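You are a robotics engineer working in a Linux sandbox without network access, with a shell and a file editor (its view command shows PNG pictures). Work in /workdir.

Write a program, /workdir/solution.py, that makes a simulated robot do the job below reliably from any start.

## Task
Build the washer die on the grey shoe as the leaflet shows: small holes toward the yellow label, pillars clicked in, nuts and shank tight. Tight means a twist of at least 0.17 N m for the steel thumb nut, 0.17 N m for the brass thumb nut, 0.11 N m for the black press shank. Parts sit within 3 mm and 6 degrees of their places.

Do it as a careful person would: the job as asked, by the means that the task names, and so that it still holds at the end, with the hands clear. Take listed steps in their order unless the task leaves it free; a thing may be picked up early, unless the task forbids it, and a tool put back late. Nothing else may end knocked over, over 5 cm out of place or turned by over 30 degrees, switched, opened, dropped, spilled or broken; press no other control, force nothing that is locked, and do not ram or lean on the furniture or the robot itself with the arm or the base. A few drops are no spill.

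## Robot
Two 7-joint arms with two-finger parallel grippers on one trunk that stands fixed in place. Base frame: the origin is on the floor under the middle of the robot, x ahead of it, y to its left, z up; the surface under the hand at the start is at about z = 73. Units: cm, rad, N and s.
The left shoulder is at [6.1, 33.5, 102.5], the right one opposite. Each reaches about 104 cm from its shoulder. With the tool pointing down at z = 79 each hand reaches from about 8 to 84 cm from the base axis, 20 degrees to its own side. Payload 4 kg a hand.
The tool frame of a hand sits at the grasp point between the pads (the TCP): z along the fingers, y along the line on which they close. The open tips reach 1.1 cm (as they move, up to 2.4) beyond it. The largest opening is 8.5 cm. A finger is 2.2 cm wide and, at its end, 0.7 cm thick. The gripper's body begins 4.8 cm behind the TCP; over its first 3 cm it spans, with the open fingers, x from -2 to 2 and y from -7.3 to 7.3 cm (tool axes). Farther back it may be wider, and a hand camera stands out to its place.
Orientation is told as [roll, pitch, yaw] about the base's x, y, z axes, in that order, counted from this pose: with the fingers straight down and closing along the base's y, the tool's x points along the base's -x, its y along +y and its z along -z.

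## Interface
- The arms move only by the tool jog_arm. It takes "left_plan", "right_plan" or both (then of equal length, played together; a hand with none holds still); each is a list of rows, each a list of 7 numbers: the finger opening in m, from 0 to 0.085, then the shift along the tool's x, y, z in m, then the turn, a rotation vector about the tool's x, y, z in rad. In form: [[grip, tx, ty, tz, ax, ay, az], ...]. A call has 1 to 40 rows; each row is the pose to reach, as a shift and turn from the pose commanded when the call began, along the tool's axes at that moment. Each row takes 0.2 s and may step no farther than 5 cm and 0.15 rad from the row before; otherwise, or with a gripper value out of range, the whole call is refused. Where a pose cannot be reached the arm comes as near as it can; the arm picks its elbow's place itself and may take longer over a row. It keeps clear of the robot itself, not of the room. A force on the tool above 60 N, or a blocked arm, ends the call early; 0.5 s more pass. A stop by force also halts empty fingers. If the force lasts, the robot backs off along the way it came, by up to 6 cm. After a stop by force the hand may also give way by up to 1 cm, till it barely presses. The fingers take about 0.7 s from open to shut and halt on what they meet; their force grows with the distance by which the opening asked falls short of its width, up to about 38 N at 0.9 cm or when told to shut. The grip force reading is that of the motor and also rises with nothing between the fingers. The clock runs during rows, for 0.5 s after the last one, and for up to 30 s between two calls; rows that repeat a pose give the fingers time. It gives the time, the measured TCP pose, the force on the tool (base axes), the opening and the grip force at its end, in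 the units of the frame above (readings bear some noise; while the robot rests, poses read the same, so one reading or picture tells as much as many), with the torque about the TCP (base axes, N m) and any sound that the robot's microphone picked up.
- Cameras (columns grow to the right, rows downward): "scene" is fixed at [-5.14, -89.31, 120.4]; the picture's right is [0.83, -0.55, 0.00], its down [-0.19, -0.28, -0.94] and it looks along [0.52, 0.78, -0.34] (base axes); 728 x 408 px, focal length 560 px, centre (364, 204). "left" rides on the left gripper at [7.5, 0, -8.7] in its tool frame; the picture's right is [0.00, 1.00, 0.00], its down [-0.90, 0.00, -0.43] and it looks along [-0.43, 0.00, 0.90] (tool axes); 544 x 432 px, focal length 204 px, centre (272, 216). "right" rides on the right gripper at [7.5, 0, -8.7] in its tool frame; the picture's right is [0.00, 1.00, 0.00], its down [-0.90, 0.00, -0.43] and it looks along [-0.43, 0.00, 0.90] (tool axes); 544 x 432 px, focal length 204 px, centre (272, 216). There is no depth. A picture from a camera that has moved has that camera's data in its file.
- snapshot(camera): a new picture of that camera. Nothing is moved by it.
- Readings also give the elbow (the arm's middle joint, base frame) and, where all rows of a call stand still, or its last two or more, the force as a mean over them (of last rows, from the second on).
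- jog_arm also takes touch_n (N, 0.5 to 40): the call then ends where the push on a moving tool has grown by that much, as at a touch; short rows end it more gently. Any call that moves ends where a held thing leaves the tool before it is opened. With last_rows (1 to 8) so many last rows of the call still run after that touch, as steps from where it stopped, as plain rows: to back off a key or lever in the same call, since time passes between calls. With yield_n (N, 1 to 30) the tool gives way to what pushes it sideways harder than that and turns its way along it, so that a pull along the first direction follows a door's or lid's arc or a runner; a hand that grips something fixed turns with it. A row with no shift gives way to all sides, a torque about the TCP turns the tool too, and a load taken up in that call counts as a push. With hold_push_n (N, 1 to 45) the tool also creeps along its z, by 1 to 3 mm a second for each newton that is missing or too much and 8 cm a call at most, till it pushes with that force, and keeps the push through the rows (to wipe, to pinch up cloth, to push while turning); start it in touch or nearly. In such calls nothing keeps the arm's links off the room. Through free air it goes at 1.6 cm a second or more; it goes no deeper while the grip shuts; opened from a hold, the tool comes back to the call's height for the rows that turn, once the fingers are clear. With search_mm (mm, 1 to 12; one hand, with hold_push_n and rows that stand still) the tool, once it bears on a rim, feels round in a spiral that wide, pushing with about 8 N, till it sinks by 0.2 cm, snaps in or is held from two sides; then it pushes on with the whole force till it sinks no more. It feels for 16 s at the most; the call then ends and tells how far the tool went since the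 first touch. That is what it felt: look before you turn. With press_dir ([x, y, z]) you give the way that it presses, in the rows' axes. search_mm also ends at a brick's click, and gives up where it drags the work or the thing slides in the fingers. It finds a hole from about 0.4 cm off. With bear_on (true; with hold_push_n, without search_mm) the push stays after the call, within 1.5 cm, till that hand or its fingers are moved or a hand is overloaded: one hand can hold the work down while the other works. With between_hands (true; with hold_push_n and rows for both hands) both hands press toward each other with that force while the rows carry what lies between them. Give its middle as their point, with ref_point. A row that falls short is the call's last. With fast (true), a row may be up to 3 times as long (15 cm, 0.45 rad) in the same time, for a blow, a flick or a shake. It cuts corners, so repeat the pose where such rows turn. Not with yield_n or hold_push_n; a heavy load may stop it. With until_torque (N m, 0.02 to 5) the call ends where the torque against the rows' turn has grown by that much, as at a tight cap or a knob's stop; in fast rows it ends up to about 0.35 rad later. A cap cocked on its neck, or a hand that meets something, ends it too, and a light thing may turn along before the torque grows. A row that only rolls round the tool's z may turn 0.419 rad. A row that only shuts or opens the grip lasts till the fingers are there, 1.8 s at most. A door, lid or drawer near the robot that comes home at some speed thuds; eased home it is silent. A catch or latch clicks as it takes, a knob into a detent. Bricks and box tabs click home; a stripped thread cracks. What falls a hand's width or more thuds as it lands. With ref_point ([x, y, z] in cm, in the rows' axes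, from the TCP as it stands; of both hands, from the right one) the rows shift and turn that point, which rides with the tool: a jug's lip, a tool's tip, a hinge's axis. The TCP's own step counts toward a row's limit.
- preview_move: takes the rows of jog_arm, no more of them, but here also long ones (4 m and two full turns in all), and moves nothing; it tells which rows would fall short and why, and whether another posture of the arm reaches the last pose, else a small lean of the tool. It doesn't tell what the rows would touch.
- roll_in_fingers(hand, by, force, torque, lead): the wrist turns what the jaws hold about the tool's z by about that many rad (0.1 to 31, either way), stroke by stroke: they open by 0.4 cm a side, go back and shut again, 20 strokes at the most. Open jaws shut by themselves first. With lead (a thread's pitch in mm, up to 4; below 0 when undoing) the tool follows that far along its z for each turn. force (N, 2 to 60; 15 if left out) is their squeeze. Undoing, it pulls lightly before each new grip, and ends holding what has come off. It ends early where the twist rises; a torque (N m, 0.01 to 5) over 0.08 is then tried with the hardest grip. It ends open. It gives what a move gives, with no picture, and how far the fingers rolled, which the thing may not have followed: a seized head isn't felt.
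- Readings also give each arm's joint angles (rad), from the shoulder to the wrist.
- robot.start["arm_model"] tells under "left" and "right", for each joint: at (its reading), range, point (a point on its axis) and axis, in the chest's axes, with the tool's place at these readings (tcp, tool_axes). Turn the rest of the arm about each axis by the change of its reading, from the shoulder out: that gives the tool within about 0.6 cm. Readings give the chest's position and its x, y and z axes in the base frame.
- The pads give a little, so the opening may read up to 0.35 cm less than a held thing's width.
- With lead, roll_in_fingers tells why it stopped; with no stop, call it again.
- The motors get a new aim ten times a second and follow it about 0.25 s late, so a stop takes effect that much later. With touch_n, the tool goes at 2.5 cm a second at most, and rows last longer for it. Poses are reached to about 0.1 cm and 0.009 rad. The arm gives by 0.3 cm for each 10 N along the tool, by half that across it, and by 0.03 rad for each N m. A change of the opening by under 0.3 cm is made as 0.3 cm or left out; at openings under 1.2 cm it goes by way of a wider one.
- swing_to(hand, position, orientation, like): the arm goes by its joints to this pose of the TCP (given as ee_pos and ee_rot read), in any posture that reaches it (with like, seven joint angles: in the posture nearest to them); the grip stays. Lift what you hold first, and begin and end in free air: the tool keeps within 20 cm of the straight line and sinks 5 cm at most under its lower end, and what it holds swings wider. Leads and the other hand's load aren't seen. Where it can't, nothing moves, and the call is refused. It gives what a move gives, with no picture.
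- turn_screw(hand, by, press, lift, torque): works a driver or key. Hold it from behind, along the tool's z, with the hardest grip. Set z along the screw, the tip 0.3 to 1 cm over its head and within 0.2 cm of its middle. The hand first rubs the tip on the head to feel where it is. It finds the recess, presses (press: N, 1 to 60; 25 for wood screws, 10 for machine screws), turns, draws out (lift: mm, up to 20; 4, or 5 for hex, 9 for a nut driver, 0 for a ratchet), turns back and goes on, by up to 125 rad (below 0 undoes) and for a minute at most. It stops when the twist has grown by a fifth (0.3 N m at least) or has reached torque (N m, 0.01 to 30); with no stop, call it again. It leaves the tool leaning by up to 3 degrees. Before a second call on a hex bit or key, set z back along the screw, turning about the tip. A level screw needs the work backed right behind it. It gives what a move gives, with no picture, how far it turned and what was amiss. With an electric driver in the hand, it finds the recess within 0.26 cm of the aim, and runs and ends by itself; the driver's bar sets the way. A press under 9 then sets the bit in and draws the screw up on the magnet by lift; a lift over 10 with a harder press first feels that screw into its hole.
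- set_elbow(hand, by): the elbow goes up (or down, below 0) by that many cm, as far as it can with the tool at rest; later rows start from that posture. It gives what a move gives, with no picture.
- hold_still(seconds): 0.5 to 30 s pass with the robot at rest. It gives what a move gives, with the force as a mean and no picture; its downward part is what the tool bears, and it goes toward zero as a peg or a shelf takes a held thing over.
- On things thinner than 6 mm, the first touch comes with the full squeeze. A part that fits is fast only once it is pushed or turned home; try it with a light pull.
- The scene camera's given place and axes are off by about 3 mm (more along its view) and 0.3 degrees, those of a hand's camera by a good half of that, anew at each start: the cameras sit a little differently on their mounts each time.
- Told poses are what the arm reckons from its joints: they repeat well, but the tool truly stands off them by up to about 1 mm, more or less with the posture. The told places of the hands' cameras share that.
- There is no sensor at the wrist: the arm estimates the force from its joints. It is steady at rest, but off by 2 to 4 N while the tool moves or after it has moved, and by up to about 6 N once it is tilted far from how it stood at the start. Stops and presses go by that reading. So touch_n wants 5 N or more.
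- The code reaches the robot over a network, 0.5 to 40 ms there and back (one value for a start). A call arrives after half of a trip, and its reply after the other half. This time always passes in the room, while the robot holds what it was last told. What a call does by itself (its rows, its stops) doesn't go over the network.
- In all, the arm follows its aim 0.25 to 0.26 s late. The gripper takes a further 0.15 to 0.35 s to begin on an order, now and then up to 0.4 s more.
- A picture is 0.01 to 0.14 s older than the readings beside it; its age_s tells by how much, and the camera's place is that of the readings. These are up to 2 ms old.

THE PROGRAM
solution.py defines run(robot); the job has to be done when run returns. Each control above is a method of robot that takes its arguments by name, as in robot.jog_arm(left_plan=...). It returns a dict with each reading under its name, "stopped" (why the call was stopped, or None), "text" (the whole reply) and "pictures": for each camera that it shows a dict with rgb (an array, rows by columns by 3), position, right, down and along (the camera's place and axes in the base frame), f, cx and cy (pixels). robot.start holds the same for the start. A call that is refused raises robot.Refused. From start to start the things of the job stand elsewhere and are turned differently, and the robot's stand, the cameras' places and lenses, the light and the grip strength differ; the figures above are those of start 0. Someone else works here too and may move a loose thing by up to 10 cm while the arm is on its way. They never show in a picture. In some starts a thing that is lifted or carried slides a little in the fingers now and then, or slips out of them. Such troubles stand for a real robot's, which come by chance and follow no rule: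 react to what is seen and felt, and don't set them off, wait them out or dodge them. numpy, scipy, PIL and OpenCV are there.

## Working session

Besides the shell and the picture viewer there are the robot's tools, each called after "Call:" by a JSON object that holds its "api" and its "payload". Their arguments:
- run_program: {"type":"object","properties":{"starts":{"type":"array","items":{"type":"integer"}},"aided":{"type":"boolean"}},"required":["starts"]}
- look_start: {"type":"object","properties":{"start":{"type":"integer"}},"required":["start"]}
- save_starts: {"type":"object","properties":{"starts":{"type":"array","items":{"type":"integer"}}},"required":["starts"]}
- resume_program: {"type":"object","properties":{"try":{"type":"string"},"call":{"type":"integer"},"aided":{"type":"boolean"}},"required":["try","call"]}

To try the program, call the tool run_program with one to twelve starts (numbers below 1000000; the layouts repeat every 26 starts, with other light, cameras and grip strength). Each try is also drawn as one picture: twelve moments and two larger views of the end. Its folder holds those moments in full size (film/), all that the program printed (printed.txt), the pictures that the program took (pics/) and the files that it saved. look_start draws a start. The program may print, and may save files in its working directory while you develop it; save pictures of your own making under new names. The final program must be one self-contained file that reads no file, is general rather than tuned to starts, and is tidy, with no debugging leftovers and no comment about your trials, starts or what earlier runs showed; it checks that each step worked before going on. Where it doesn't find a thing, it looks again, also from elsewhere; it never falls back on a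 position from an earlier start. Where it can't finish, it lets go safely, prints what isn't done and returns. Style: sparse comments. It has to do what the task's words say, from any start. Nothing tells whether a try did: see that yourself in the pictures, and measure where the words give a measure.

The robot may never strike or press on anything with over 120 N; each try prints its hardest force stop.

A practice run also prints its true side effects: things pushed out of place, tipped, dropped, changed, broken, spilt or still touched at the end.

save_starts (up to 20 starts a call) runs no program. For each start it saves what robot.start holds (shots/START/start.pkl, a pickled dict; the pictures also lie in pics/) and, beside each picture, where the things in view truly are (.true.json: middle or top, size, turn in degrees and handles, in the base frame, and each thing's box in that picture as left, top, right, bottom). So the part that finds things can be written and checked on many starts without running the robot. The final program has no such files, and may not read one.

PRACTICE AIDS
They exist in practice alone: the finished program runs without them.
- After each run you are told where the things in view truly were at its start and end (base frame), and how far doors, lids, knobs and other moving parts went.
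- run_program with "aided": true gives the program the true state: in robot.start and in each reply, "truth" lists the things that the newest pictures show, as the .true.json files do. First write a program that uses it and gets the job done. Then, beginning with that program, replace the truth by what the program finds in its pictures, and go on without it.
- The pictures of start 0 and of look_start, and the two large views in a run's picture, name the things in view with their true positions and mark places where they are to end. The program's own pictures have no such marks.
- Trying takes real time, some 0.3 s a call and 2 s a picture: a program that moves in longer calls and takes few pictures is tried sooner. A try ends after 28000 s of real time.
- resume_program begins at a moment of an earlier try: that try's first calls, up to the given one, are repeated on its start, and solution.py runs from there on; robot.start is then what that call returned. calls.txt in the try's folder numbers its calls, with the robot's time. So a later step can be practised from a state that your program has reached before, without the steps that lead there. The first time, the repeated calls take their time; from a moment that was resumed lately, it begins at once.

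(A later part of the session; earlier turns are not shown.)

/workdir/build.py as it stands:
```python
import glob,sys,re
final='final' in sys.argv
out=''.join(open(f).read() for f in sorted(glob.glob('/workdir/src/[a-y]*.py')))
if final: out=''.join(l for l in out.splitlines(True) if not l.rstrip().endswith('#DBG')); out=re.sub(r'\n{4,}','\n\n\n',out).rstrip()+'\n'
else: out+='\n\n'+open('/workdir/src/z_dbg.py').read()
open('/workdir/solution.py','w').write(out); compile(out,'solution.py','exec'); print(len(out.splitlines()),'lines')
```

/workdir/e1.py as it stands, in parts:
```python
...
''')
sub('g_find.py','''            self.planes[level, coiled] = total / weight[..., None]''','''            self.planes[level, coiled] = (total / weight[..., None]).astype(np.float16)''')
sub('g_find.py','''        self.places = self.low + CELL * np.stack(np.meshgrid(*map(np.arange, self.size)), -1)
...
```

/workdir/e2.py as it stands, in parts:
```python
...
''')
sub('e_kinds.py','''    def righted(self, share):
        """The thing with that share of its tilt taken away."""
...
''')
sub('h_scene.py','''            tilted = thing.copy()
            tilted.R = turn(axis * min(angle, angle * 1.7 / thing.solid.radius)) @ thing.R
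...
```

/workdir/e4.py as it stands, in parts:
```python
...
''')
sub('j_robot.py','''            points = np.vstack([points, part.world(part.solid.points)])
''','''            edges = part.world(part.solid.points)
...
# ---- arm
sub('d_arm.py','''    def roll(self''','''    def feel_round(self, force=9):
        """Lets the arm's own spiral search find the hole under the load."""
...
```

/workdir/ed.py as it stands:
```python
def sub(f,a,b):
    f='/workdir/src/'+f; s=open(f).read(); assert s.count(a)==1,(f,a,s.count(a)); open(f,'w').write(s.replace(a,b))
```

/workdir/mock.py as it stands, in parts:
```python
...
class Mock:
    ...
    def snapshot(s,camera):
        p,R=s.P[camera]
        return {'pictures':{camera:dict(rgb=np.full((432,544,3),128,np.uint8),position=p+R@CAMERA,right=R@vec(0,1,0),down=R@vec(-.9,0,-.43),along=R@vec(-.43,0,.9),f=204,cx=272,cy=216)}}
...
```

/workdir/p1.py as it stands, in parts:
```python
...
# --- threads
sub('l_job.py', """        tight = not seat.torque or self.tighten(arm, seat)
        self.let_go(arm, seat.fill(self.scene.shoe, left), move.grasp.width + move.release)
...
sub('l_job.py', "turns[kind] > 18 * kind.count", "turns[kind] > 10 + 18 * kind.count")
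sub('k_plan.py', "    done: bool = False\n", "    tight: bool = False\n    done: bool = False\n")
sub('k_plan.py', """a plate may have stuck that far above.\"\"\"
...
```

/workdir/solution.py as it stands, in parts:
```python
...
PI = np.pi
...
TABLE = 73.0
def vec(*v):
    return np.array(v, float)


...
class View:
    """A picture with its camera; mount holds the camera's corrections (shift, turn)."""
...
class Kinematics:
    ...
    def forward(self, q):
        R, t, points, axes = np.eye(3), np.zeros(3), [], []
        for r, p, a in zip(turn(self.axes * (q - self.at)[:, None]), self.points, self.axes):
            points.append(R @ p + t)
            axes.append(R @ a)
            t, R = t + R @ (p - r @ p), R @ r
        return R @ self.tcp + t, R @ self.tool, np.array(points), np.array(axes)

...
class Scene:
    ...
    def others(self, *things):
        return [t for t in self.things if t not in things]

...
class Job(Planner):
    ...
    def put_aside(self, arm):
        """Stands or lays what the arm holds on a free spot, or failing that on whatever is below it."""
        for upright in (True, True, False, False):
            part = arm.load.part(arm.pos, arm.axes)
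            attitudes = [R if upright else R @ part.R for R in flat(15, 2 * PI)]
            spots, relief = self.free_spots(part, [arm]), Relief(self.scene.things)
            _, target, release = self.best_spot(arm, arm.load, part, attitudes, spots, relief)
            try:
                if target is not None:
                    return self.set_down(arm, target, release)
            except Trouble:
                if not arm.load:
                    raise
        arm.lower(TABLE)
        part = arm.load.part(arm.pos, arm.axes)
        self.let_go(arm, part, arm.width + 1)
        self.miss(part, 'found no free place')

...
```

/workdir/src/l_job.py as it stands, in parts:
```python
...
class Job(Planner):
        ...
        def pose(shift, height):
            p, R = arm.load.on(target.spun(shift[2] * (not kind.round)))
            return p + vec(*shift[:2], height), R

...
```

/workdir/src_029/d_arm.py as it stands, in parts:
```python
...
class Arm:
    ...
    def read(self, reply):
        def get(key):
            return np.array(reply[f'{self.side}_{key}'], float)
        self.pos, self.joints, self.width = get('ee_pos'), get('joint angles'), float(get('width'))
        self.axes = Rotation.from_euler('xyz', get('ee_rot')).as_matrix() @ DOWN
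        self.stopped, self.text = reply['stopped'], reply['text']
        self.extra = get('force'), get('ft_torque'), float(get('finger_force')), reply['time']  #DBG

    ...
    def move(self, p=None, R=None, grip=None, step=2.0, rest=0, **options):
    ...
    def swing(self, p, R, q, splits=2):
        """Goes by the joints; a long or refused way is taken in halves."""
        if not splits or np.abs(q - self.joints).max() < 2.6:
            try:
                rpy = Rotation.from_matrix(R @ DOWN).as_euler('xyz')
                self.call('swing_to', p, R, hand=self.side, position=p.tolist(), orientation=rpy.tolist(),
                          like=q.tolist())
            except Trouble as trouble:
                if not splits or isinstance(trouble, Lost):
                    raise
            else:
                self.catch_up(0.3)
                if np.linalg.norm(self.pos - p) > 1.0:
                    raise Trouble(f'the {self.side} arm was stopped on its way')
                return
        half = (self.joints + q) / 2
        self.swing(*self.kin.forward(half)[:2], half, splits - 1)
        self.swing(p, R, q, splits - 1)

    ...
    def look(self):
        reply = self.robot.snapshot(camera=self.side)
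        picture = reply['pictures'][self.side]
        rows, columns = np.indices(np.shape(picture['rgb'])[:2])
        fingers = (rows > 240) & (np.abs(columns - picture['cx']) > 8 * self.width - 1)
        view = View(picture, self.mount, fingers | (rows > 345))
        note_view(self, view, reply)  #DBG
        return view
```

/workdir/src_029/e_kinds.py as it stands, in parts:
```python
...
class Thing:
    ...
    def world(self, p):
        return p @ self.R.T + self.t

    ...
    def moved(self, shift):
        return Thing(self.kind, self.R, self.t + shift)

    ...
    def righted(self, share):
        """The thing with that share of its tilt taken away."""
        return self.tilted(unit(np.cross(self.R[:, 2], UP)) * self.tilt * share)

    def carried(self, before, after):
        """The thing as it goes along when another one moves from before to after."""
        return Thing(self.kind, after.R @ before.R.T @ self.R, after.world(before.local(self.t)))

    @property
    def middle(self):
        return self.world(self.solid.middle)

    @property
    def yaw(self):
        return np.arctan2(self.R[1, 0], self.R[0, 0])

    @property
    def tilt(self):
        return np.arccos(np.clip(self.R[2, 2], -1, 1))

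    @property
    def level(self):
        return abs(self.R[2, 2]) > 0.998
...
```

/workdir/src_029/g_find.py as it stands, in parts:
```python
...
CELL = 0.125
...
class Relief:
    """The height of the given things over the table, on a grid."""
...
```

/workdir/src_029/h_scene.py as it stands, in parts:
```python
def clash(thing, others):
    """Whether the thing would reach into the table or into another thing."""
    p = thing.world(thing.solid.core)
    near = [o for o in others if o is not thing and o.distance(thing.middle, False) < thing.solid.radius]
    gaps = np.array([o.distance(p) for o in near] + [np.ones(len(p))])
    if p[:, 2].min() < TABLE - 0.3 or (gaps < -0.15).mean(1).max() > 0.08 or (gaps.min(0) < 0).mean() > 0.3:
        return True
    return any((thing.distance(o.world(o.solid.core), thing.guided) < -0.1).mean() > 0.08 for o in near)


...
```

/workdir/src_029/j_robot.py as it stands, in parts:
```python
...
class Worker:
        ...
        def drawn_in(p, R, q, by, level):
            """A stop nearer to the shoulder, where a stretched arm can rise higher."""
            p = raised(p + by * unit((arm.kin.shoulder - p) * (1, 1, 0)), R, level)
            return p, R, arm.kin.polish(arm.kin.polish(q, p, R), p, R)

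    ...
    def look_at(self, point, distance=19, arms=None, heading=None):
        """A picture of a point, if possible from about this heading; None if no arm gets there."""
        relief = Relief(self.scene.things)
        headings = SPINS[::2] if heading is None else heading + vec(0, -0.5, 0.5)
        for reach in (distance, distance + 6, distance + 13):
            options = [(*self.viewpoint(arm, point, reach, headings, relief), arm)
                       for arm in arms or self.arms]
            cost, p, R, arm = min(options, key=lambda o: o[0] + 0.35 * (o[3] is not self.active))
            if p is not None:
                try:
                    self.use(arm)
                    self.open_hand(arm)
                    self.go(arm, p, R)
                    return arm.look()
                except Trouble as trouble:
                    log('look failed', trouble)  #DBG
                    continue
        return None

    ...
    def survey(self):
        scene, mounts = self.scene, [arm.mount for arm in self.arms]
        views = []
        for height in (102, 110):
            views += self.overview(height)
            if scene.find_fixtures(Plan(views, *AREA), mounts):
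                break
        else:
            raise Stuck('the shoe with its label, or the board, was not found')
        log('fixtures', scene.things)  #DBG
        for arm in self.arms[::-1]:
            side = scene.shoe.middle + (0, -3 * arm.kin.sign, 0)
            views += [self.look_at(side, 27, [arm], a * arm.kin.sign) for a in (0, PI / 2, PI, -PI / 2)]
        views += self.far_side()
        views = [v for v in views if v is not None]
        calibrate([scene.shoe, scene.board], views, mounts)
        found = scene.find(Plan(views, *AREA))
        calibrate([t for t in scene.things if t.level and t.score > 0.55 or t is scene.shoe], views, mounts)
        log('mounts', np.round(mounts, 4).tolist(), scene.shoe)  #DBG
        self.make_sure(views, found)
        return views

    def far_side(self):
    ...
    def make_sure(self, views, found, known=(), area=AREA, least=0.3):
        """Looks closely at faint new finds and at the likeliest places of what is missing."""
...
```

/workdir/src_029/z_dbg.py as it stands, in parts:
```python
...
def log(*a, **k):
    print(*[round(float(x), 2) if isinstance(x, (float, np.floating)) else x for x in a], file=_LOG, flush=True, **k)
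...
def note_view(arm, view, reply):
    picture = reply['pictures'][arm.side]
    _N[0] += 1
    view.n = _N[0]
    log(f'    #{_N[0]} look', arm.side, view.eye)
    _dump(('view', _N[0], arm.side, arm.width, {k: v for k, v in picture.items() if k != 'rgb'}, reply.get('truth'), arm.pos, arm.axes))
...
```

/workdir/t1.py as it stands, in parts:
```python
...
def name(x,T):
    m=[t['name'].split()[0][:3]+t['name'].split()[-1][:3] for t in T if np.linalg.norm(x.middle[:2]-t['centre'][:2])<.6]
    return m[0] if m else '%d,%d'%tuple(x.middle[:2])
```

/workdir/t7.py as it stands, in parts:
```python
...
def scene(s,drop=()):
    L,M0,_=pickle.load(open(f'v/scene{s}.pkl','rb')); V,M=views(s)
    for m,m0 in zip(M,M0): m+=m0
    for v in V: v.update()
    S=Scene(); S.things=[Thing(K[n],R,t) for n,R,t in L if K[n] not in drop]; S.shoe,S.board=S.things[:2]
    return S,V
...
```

```bash
cd /workdir && cat src/z_dbg.py; sed -n 1,55p solution.py
```

```text
import os, pickle, time
np.set_printoptions(precision=2, suppress=True, linewidth=170)
_RUN = os.path.basename(os.path.dirname(os.getcwd())) == 'runs'
_LOG = open('log.txt', 'w') if _RUN else None
_T0 = time.time()
def log(*a, **k):
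    print(*[round(float(x), 2) if isinstance(x, (float, np.floating)) else x for x in a], file=_LOG, flush=True, **k)
_N = [0]
_NOTES = []
def trace(arm, name, args):
    _N[0] += 1
    extra = [l for l in arm.text.split('\n') if not l.startswith(('left_', 'right_', 'chest', 'time', 'left j', 'right j'))]
    log(f'    #{_N[0]} {time.time()-_T0:.0f}s', arm.side[0], name[:5], {k: v for k, v in args.items() if k in ('touch_n', 'hold_push_n', 'search_mm', 'by', 'torque', 'lead')} or '', arm.pos, 'F', arm.extra[0], 'T', arm.extra[1], 'w', arm.width, 't', round(arm.extra[3]), ' | '.join(extra).replace('the force on the tool changed by as much as was asked; the commanded pose now lies on the row\'s line, as far along as the tool got', 'touch'))
def note_view(arm, view, reply):
    picture = reply['pictures'][arm.side]
    _N[0] += 1
    view.n = _N[0]
    log(f'    #{_N[0]} look', arm.side, view.eye)
    _dump(('view', _N[0], arm.side, arm.width, {k: v for k, v in picture.items() if k != 'rgb'}, reply.get('truth'), arm.pos, arm.axes))
def _dump(x):
    if _RUN:
        with open('notes.pkl', 'ab') as f: pickle.dump(x, f)
def _pack(t): return (t.kind.name, t.R, t.t, t.score, t.fitted)
def note(what, arm, x):
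    held = _pack(arm.load.part(arm.pos, arm.axes)) if arm.load else None
    thing = x if isinstance(x, Thing) else x[1] if isinstance(x, tuple) else None
    _dump((what, _N[0], arm.side, arm.pos, arm.axes, arm.mount.copy(), held, thing and _pack(thing), [_pack(t) for t in _JOB[0].scene.things] if _JOB else []))
_JOB = []
def checkpoint(job):
    _JOB[:] = [job]
    log('  checkpoint', _N[0], 'rss', resource.getrusage(0).ru_maxrss // 1024)
    _dump(('state', _N[0], [_pack(t) for t in job.scene.things], [a.mount.copy() for a in job.arms], [[(s.thing is not None, s.done) for s in step] for step in job.steps], job.active and job.active.side, [(a.aim, a.aim_axes, a.grip, a.clicks, a.load and dict(vars(a.load), kind=a.load.kind.name)) for a in job.arms], [(p, k.name) for p, k in job.lost]))
def read_notes(folder):
    out = []
    with open(f'{folder}/notes.pkl', 'rb') as f:
        while True:
            try: out.append(pickle.load(f))
            except EOFError: return out
_K = {k.name: k for k in PLATES + ROUNDS + (SHOE, BOARD, LEAFLET)}
def unpack(x):
    t = Thing(_K[x[0]], x[1], x[2]); t.score, t.fitted = x[3:5]
    return t
def restore(job):
    _JOB[:] = [job]
    if job.arms[0].robot.start['time'] < 1: return False
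    folder, n = open('/workdir/resume.txt').read().split()
    _, _N[0], things, mounts, done, side, arms, lost = [x for x in read_notes(f'/workdir/runs/{folder}') if x[0] == 'state' and x[1] == int(n)][0]
    job.scene.things = [unpack(t) for t in things]; job.scene.shoe, job.scene.board = job.scene.things[:2]
    job.lost = [(p, _K[k]) for p, k in lost]
    for a, m, st in zip(job.arms, mounts, arms):
        a.mount += m; a.aim, a.aim_axes, a.grip, a.clicks = st[:4]
        if st[4]:
            a.load = Grasp.__new__(Grasp); vars(a.load).update(st[4], kind=_K[st[4]['kind']])
        if a.side == side: job.active = a
    fitted = [t for t in job.scene.things if t.fitted]
    for step, d in zip(job.steps, done):
        for s, (x, s.done) in zip(step, d):
            if x: s.thing = min((t for t in fitted if t.kind is s.kind), key=lambda t: np.linalg.norm(t.t - s.pose(job.scene.shoe).t))
    return True
_survey = Worker.survey
Worker.survey = lambda job: restore(job) or _survey(job)
import resource
_START = int(os.getcwd().split('start')[-1]) if _RUN else -1
_DROPS = {0: [DIE, LARGE_RING, SMALL_RING, STRIPPER, STEEL_NUT], 3: [PILLAR, SPRING, BUSH], 7: [HOLDER, LARGE_PUNCH, SMALL_PUNCH], 9: [SPACER, TOP, BRASS_NUT, SHANK]}.get(_START, [])
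def forced_drop(arm, seat):
    if seat.kind in _DROPS:
        _DROPS.remove(seat.kind); log('FORCED DROP', seat.kind.name)
        g = np.random.default_rng(_START + _N[0]); load = arm.load
        arm.move(arm.aim + np.r_[g.normal(0, 0.8, 2), 0.5], rest=1)
        arm.move(grip=arm.width + 1.0, rest=3); arm.move(grip=0, rest=3)
"""Builds the washer die on the grey shoe.

Things are found by fitting the edges of solid models to hand-camera pictures.
Units are cm, rad and N, in the base frame unless a name says otherwise.
"""
import collections
import contextlib
import copy
import dataclasses
import functools
import itertools
import re

import cv2
import numpy as np
from scipy import ndimage
from scipy.spatial.transform import Rotation

cv2.setNumThreads(1)

PI = np.pi
UP = np.array([0.0, 0.0, 1.0])
TABLE = 73.0


def vec(*v):
    return np.array(v, float)


def unit(v):
    return v / (np.linalg.norm(v, axis=-1, keepdims=True) + 1e-12)


def wrap(a):
    return (a + PI) % (2 * PI) - PI


def turn(v):
    return Rotation.from_rotvec(v).as_matrix()


def rot_z(a):
    c, s = np.cos(a), np.sin(a)
    return np.array([[c, -s, 0], [s, c, 0], [0, 0, 1.0]])


def rot_y(a):
    c, s = np.cos(a), np.sin(a)
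    return np.array([[c, 0, s], [0, 1.0, 0], [-s, 0, c]])


# ---------------------------------------------------------------- solid models

class Solid:
    """Boxes (x0, x1, y0, y1, z0, z1) and upright rods less bores (x, y, r, z0, z1)."""
```

```bash
cd /workdir && python3 - <<'E'
from ed import sub
sub('j_robot.py',"""                except Trouble as trouble:
                    log('look failed', trouble)  #DBG
""","""                except Trouble:
                    log('look failed', __import__('sys').exc_info()[1])  #DBG
""")
sub('h_scene.py',"def clash(thing, others):","\n\n# ---------------------------------------------------------------- the scene\n\ndef clash(thing, others):")
sub('d_arm.py',"""        reply = self.robot.snapshot(camera=self.side)
        picture = reply['pictures'][self.side]
""","""        picture = self.robot.snapshot(camera=self.side)['pictures'][self.side]
""")
sub('d_arm.py',"""        view = View(picture, self.mount, fingers | (rows > 345))
        note_view(self, view, reply)  #DBG
        return view
""","""        return note_view(self, View(picture, self.mount, fingers | (rows > 345)), picture)  #DBG
        return View(picture, self.mount, fingers | (rows > 345))
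""")
sub('z_dbg.py',"""def note_view(arm, view, reply):
    picture = reply['pictures'][arm.side]
""","""def note_view(arm, view, picture):
""")
sub('z_dbg.py',"reply.get('truth'), arm.pos, arm.axes))\n","None, arm.pos, arm.axes))\n    return view\n")
sub('j_robot.py',"""        self.make_sure(views, found)
        return views
""","""        self.make_sure(views, found)
""")
E
python3 build.py final && awk 'length>120 {print NR": "$0}' solution.py
python3 - <<'E'
import ast,collections
src=open('/workdir/solution.py').read(); t=ast.parse(src)
names=collections.Counter()
for n in ast.walk(t):
    if isinstance(n,ast.Name) and isinstance(n.ctx,ast.Load): names[n.id]+=1
    if isinstance(n,ast.Attribute) and isinstance(n.ctx,ast.Load): names[n.attr]+=1
    if isinstance(n,ast.keyword): pass
for n in ast.walk(t):
    if isinstance(n,(ast.FunctionDef,ast.ClassDef)) and not names[n.name] and not n.name.startswith('__'): print('unused def',n.name)
    if isinstance(n,ast.Attribute) and isinstance(n.ctx,ast.Store) and not names[n.attr]: print('unused attr',n.attr,n.lineno)
    if isinstance(n,ast.FunctionDef):
        st={x.id for x in ast.walk(n) if isinstance(x,ast.Name) and isinstance(x.ctx,ast.Store)}|{a.arg for a in n.args.args}
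        ld={x.id for x in ast.walk(n) if isinstance(x,ast.Name) and isinstance(x.ctx,ast.Load)}
        for v in st-ld-{'_','self'}: print('unused local',n.name,v)
for n in t.body:
    if isinstance(n,ast.Assign):
        for x in ast.walk(n):
            if isinstance(x,ast.Name) and isinstance(x.ctx,ast.Store) and not names[x.id]: print('unused global',x.id)
    if isinstance(n,(ast.Import,ast.ImportFrom)):
        for a in n.names:
            if not names[(a.asname or a.name)]: print('unused import',a.name)
import builtins,symtable
g=set(dir(builtins))|{s.get_name() for s in symtable.symtable(src,'s','exec').get_symbols() if s.is_assigned() or s.is_imported() or s.is_namespace()}
def walk(tb):
    for s in tb.get_symbols():
        if s.is_global() and s.get_name() not in g: print('undefined',s.get_name(),tb.get_name())
    for c in tb.get_children(): walk(c)
walk(symtable.symtable(src,'s','exec'))
E
grep -n "open(\|log(\|note(\|checkpoint\|forced_drop\|trace(\|truth\|print(" solution.py
```

```text
2247 lines
477:     """hold: height over the foot at which the finger tips take the part; slant: how far the hand may lean in fitting it."""
486:         self.lying = min(map(rot_y, PI / 2 + np.arange(-15, 16) / 100), key=lambda R: ((solid.middle - solid.points) @ R[2]).max())
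873:             free = (ground > TABLE - 0.5) & (ground < ndimage.maximum_filter(self.tops, int(2 * solid.radius / CELL)) + 1)
903:             middle = vec(*(self.low + (vec(i, j) + (scale - 1) / 4) * cell), ground[j * scale, i * scale] - heights.min())
1367:             inner = [a] * (a is not ends[0]) + [drawn_in((a[0] + b[0]) / 2, arm.kin.forward(q)[1], q, 8, level + 2)] * via
1704:                         for t in self.scene.others(thing)], axis=0) - (0 if thing.kind.round else thing.solid.radius - 3)
1756:         way = [(share * shift, Relief(self.scene.others(thing) + [thing.moved(share * shift)])) for share in (0, 0.5, 1)]
1798:                 if over.any() and (p[over, 2].min() > below.middle[2] if below is thing else p[:, 2].max() > seated.t[2]):
1994:         """Lowers the load, hopping round about where it is caught; gives how high it is left, None if it won't go in."""
2193:             above = thing.world(thing.solid.points)[:, 2].max() - seat.pose(scene.shoe).world(thing.solid.points)[:, 2].max()
unused local calibrate mount
unused def run
unused local look_at cost
719:    seen = [np.log((sample(v.image, v.project(points[v.shows(points)])) + 4) / v.grey) for v in views]
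2243:        print('Stopped:', trouble)
2247:    print('Not done: ' + ', '.join(undone) if undone else 'The die is built.')
```

```bash
cd /workdir && python3 - <<'E'
import re,glob
from ed import sub
sub('l_job.py',"above = thing.world(thing.solid.points)[:, 2].max() - seat.pose(scene.shoe).world(thing.solid.points)[:, 2].max()",
 "above = thing.world(thing.solid.points)[:, 2].max() - seat.pose(scene.shoe).points[:, 2].max()")
n=0
for f in glob.glob('src/[a-y]*.py'):
    s=open(f).read()
    s2,k=re.subn(r'(?<![\w.])(\w+)\.world\(\1\.solid\.points\)',r'\1.points',s); n+=k
    open(f,'w').write(s2)
print(n)
sub('e_kinds.py',"""    @property
    def middle(self):
""","""    @property
    def points(self):
        return self.world(self.solid.points)

    @property
    def middle(self):
""")
sub('e_kinds.py','''    """hold: height over the foot at which the finger tips take the part; slant: how far the hand may lean in fitting it."""''',
 '''    """hold: height over the foot at which the finger tips take it; slant: how far the hand may lean in fitting it."""''')
sub('e_kinds.py',"""        self.lying = min(map(rot_y, PI / 2 + np.arange(-15, 16) / 100), key=lambda R: ((solid.middle - solid.points) @ R[2]).max())""",
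"""        self.lying = min(map(rot_y, PI / 2 + np.arange(-15, 16) / 100),
                         key=lambda R: ((solid.middle - solid.points) @ R[2]).max())""")
sub('g_find.py',"""            free = (ground > TABLE - 0.5) & (ground < ndimage.maximum_filter(self.tops, int(2 * solid.radius / CELL)) + 1)""",
"""            highest = ndimage.maximum_filter(self.tops, int(2 * solid.radius / CELL))
            free = (ground > TABLE - 0.5) & (ground < highest + 1)""")
sub('g_find.py',"""            middle = vec(*(self.low + (vec(i, j) + (scale - 1) / 4) * cell), ground[j * scale, i * scale] - heights.min())""",
"""            place = self.low + (vec(i, j) + (scale - 1) / 4) * cell
            middle = vec(*place, ground[j * scale, i * scale] - heights.min())""")
sub('j_robot.py',"""            inner = [a] * (a is not ends[0]) + [drawn_in((a[0] + b[0]) / 2, arm.kin.forward(q)[1], q, 8, level + 2)] * via
            inner += [b] * (b is not ends[1])
""","""            halfway = drawn_in((a[0] + b[0]) / 2, arm.kin.forward(q)[1], q, 8, level + 2)
            inner = [a] * (a is not ends[0]) + [halfway] * via + [b] * (b is not ends[1])
""")
sub('j_robot.py',"cost, p, R, arm = min(options, key=lambda o: o[0] + 0.35","_, p, R, arm = min(options, key=lambda o: o[0] + 0.35")
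sub('k_plan.py',"""                        for t in self.scene.others(thing)], axis=0) - (0 if thing.kind.round else thing.solid.radius - 3)
""","""                        for t in self.scene.others(thing)], axis=0)
        space -= 0 if thing.kind.round else thing.solid.radius - 3
""")
sub('k_plan.py',"""        way = [(share * shift, Relief(self.scene.others(thing) + [thing.moved(share * shift)])) for share in (0, 0.5, 1)]""",
"""        way = [(by, Relief(self.scene.others(thing) + [thing.moved(by)])) for by in np.outer((0, 0.5, 1), shift)]""")
sub('l_job.py','''"""Lowers the load, hopping round about where it is caught; gives how high it is left, None if it won't go in."""''',
'''"""Lowers the load, hopping about where it is caught; gives how high it is left, None if it won't go in."""''')
E
python3 build.py final && awk 'length>120 {print NR": "$0}' solution.py; grep -n "plan_touch(" solution.py; grep -n "\.points" solution.py | cut -c1-150
```

```text
10
2255 lines
1806:                 if over.any() and (p[over, 2].min() > below.middle[2] if below is thing else p[:, 2].max() > seated.t[2]):
1761:    def plan_touch(self, thing, shift, attitudes, x=0.0, width=0.0):
1794:                if cost < np.inf and (touch := self.plan_touch(thing, shift, *way)):
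2123:        touch = self.plan_touch(thing, -UP * seat.proud, attitudes, x, width)
78:        self.points, self.tangents = np.vstack(points), np.vstack(tangents)
79:        self.middle = (self.points.min(0) + self.points.max(0)) / 2
80:        self.radius = np.linalg.norm(self.points - self.middle, axis=1).max()
81:        inner = np.random.default_rng(0).uniform(self.points.min(0), self.points.max(0), (600, 3))
110:        points, tangents = [self.points], [self.tangents]
257:        self.points = np.array(model['point']) @ axes.T + chest
269:        for r, p, a in zip(turn(self.axes * (q - self.at)[:, None]), self.points, self.axes):
487:                         key=lambda R: ((solid.middle - solid.points) @ R[2]).max())
596:        return self.world(self.solid.points)
871:        heights = (solid.points - solid.middle) @ up
957:    p = thing.world(np.vstack([thing.solid.points, thing.solid.core]))
961:            q = other.points
982:    outline = thing.points
994:            tilted.t[2] += low - tilted.world(thing.solid.points)[:, 2].min()
1319:            edges = part.points
1754:            poses = [Thing(kind, R, spot + UP * (above - (kind.solid.points @ R[2]).min())) for R in attitudes]
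1767:            top = vec(*thing.middle[:2], 2 * thing.middle[2] - thing.points[:, 2].min())
1779:        relief, outline = Relief(self.scene.others(thing)), thing.points
1802:            p = other.points
1848:    return np.linalg.norm(a.points - b.world(a.solid.points), axis=1).max()
1912:        top = move.thing.world(move.thing.solid.points)[:, 2].max()
1947:        arm.lift(max(0, thing.points[:, 2].max() - tips) + 2, 1)
1961:        thing = target.moved(vec(*(arm.pos - p)[:2], TABLE - target.points[:, 2].min()))
2201:            above = thing.points[:, 2].max() - seat.pose(scene.shoe).points[:, 2].max()
```

```bash
cd /workdir && python3 - <<'E'
from ed import sub
sub('l_job.py',"move.thing.world(move.thing.solid.points)","move.thing.points")
sub('k_plan.py',"""                if over.any() and (p[over, 2].min() > below.middle[2] if below is thing else p[:, 2].max() > seated.t[2]):
""","""                if over.any() and (p[over, 2].min() > below.middle[2] if below is thing
                                   else p[:, 2].max() > seated.t[2]):
""")
E
python3 build.py && cat mock.py | head -40; (time timeout 500 python3 mock.py 1 8) 2>&1 | tail -12 | cut -c1-200
```

```text
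2364 lines
import sys,glob,pickle,time
for f in sorted(glob.glob('/workdir/src/[a-y]*.py'))+['/workdir/src/z_dbg.py']: exec(compile(open(f).read(),f,'exec'))
K={k.name:k for k in PLATES+ROUNDS+(SHOE,BOARD,LEAFLET)}
class Mock:
    class Refused(Exception): pass
    def __init__(s,start):
        s.start=start; s.st=dict(start); s.st['text']=''; s.kin={x:Kinematics(start,x) for x in ('left','right')}
        s.P={x:(np.array(start[x+'_ee_pos'],float),Rotation.from_euler('xyz',start[x+'_ee_rot']).as_matrix()@DOWN) for x in s.kin}
        s.hold=0; s.n=0
    def put(s,x,p,R,q=None):
        s.n+=1
        s.P[x]=p,R; s.st[x+'_ee_pos']=p; s.st[x+'_ee_rot']=Rotation.from_matrix(R@DOWN).as_euler('xyz')
        q0=np.array(s.st[x+'_joint angles']) if q is None else np.array(q)
        q=s.kin[x].polish(s.kin[x].polish(q0,p,R),p,R)
        if not s.kin[x].within(q) or not s.kin[x].reaches(p,R): print('   !! joint/ reach',x,p,q)
        s.st[x+'_joint angles']=q; return dict(s.st)
    def swing_to(s,hand,position,orientation,like): return s.put(hand,np.array(position),Rotation.from_euler('xyz',orientation).as_matrix()@DOWN,like)
    def jog_arm(s,left_plan=None,right_plan=None,**o):
        x='left' if left_plan else 'right'; rows=np.array(left_plan or right_plan); p,R=s.P[x]
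        d=np.diff(np.vstack([np.zeros(7),rows]),axis=0)
        assert len(rows)<=40 and np.linalg.norm(d[:,1:4],axis=1).max()<=.05 and np.linalg.norm(d[:,4:],axis=1).max()<=.15
        r=rows[-1]; s.st[x+'_width']=max(r[0]*100,s.hold if r[0]==0 else 0)
        s.st['text']='snap' if o.get('hold_push_n') else ''
        if o.get('touch_n') and r[0]==0 and not s.hold: r[1:4]*=.5
        return s.put(x,p+R@r[1:4]*100,R@turn(r[4:]))
    def roll_in_fingers(s,hand,**o): r=dict(s.st); r['text']='fingers rolled: 40 rose to the torque'; return r
    def snapshot(s,camera):
        p,R=s.P[camera]
        return {'pictures':{camera:dict(rgb=np.full((432,544,3),128,np.uint8),position=p+R@CAMERA,right=R@vec(0,1,0),down=R@vec(-.9,0,-.43),along=R@vec(-.43,0,.9),f=204,cx=272,cy=216)}}
def trace(*a): pass
def note_view(*a): pass
def checkpoint(*a): pass
_log=log
def log(*a,**k):
    if a[0] in('MOVE','TROUBLE','LOST','look failed'): _log(f'{time.time()-_T0:.0f}s',*a,**k)
def forced_drop(*a): pass
def note(*a): pass
def mk(s):
    R=Mock(pickle.load(open(f'shots/{s}/start.pkl','rb'))); job=Job(R)
    L,M0,_=pickle.load(open(f'v/scene{s}.pkl','rb')); S=job.scene
    seen = fit(base.copy(), [view], others, (3, 2, 1.5, 1.5), (0.15, 0.15, 0), (0, 0, 0.003))
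  File "/workdir/src/f_fit.py", line 44, in fit
    p, t = seen_edges(thing, view, others)
           ~~~~~~~~~~^^^^^^^^^^^^^^^^^^^^^
  File "/workdir/src/f_fit.py", line 9, in seen_edges
    p, t = thing.solid.edges(thing.local(view.eye))
                                         ^^^^^^^^
AttributeError: 'NoneType' object has no attribute 'eye'

real	0m0.928s
user	0m0.842s
sys	0m0.126s
```

```bash
cd /workdir && sed -i 's/^def note_view(\*a): pass/def note_view(arm,view,pic): return view/' mock.py && (time timeout 500 python3 mock.py 1 8 9) 2>&1 | tail -8 | cut -c1-200
```

```text
55s MOVE <brass thumb nut [42.  -0.  73.7] tilt 0 yaw -135.0 s 1.00> right seat cost 0.02 slant 0 across 0 low 0.5 play 1.8
56s MOVE <press shank [ 71.39 -44.81  74.2 ] tilt 90 yaw -52.8 s 0.00> right <press shank [42.   -8.   75.53] tilt 0 yaw 165.0 s 0.00> cost 3.85 slant 0.68 across -0.7 low 3.0 play 1.8
56s MOVE <press shank [42.   -8.   75.53] tilt 0 yaw 165.0 s 1.00> right seat cost 0.02 slant 0 across 0 low 3.0 play 1.8
calls 491

real	0m56.728s
user	0m54.886s
sys	0m1.765s
```

```bash
cd /workdir && python3 build.py final && rm -rf src_032 && cp -r src src_032 && cp solution.py solution_032.py && grep -c "DBG" solution.py
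```

```text
2256 lines
0
```

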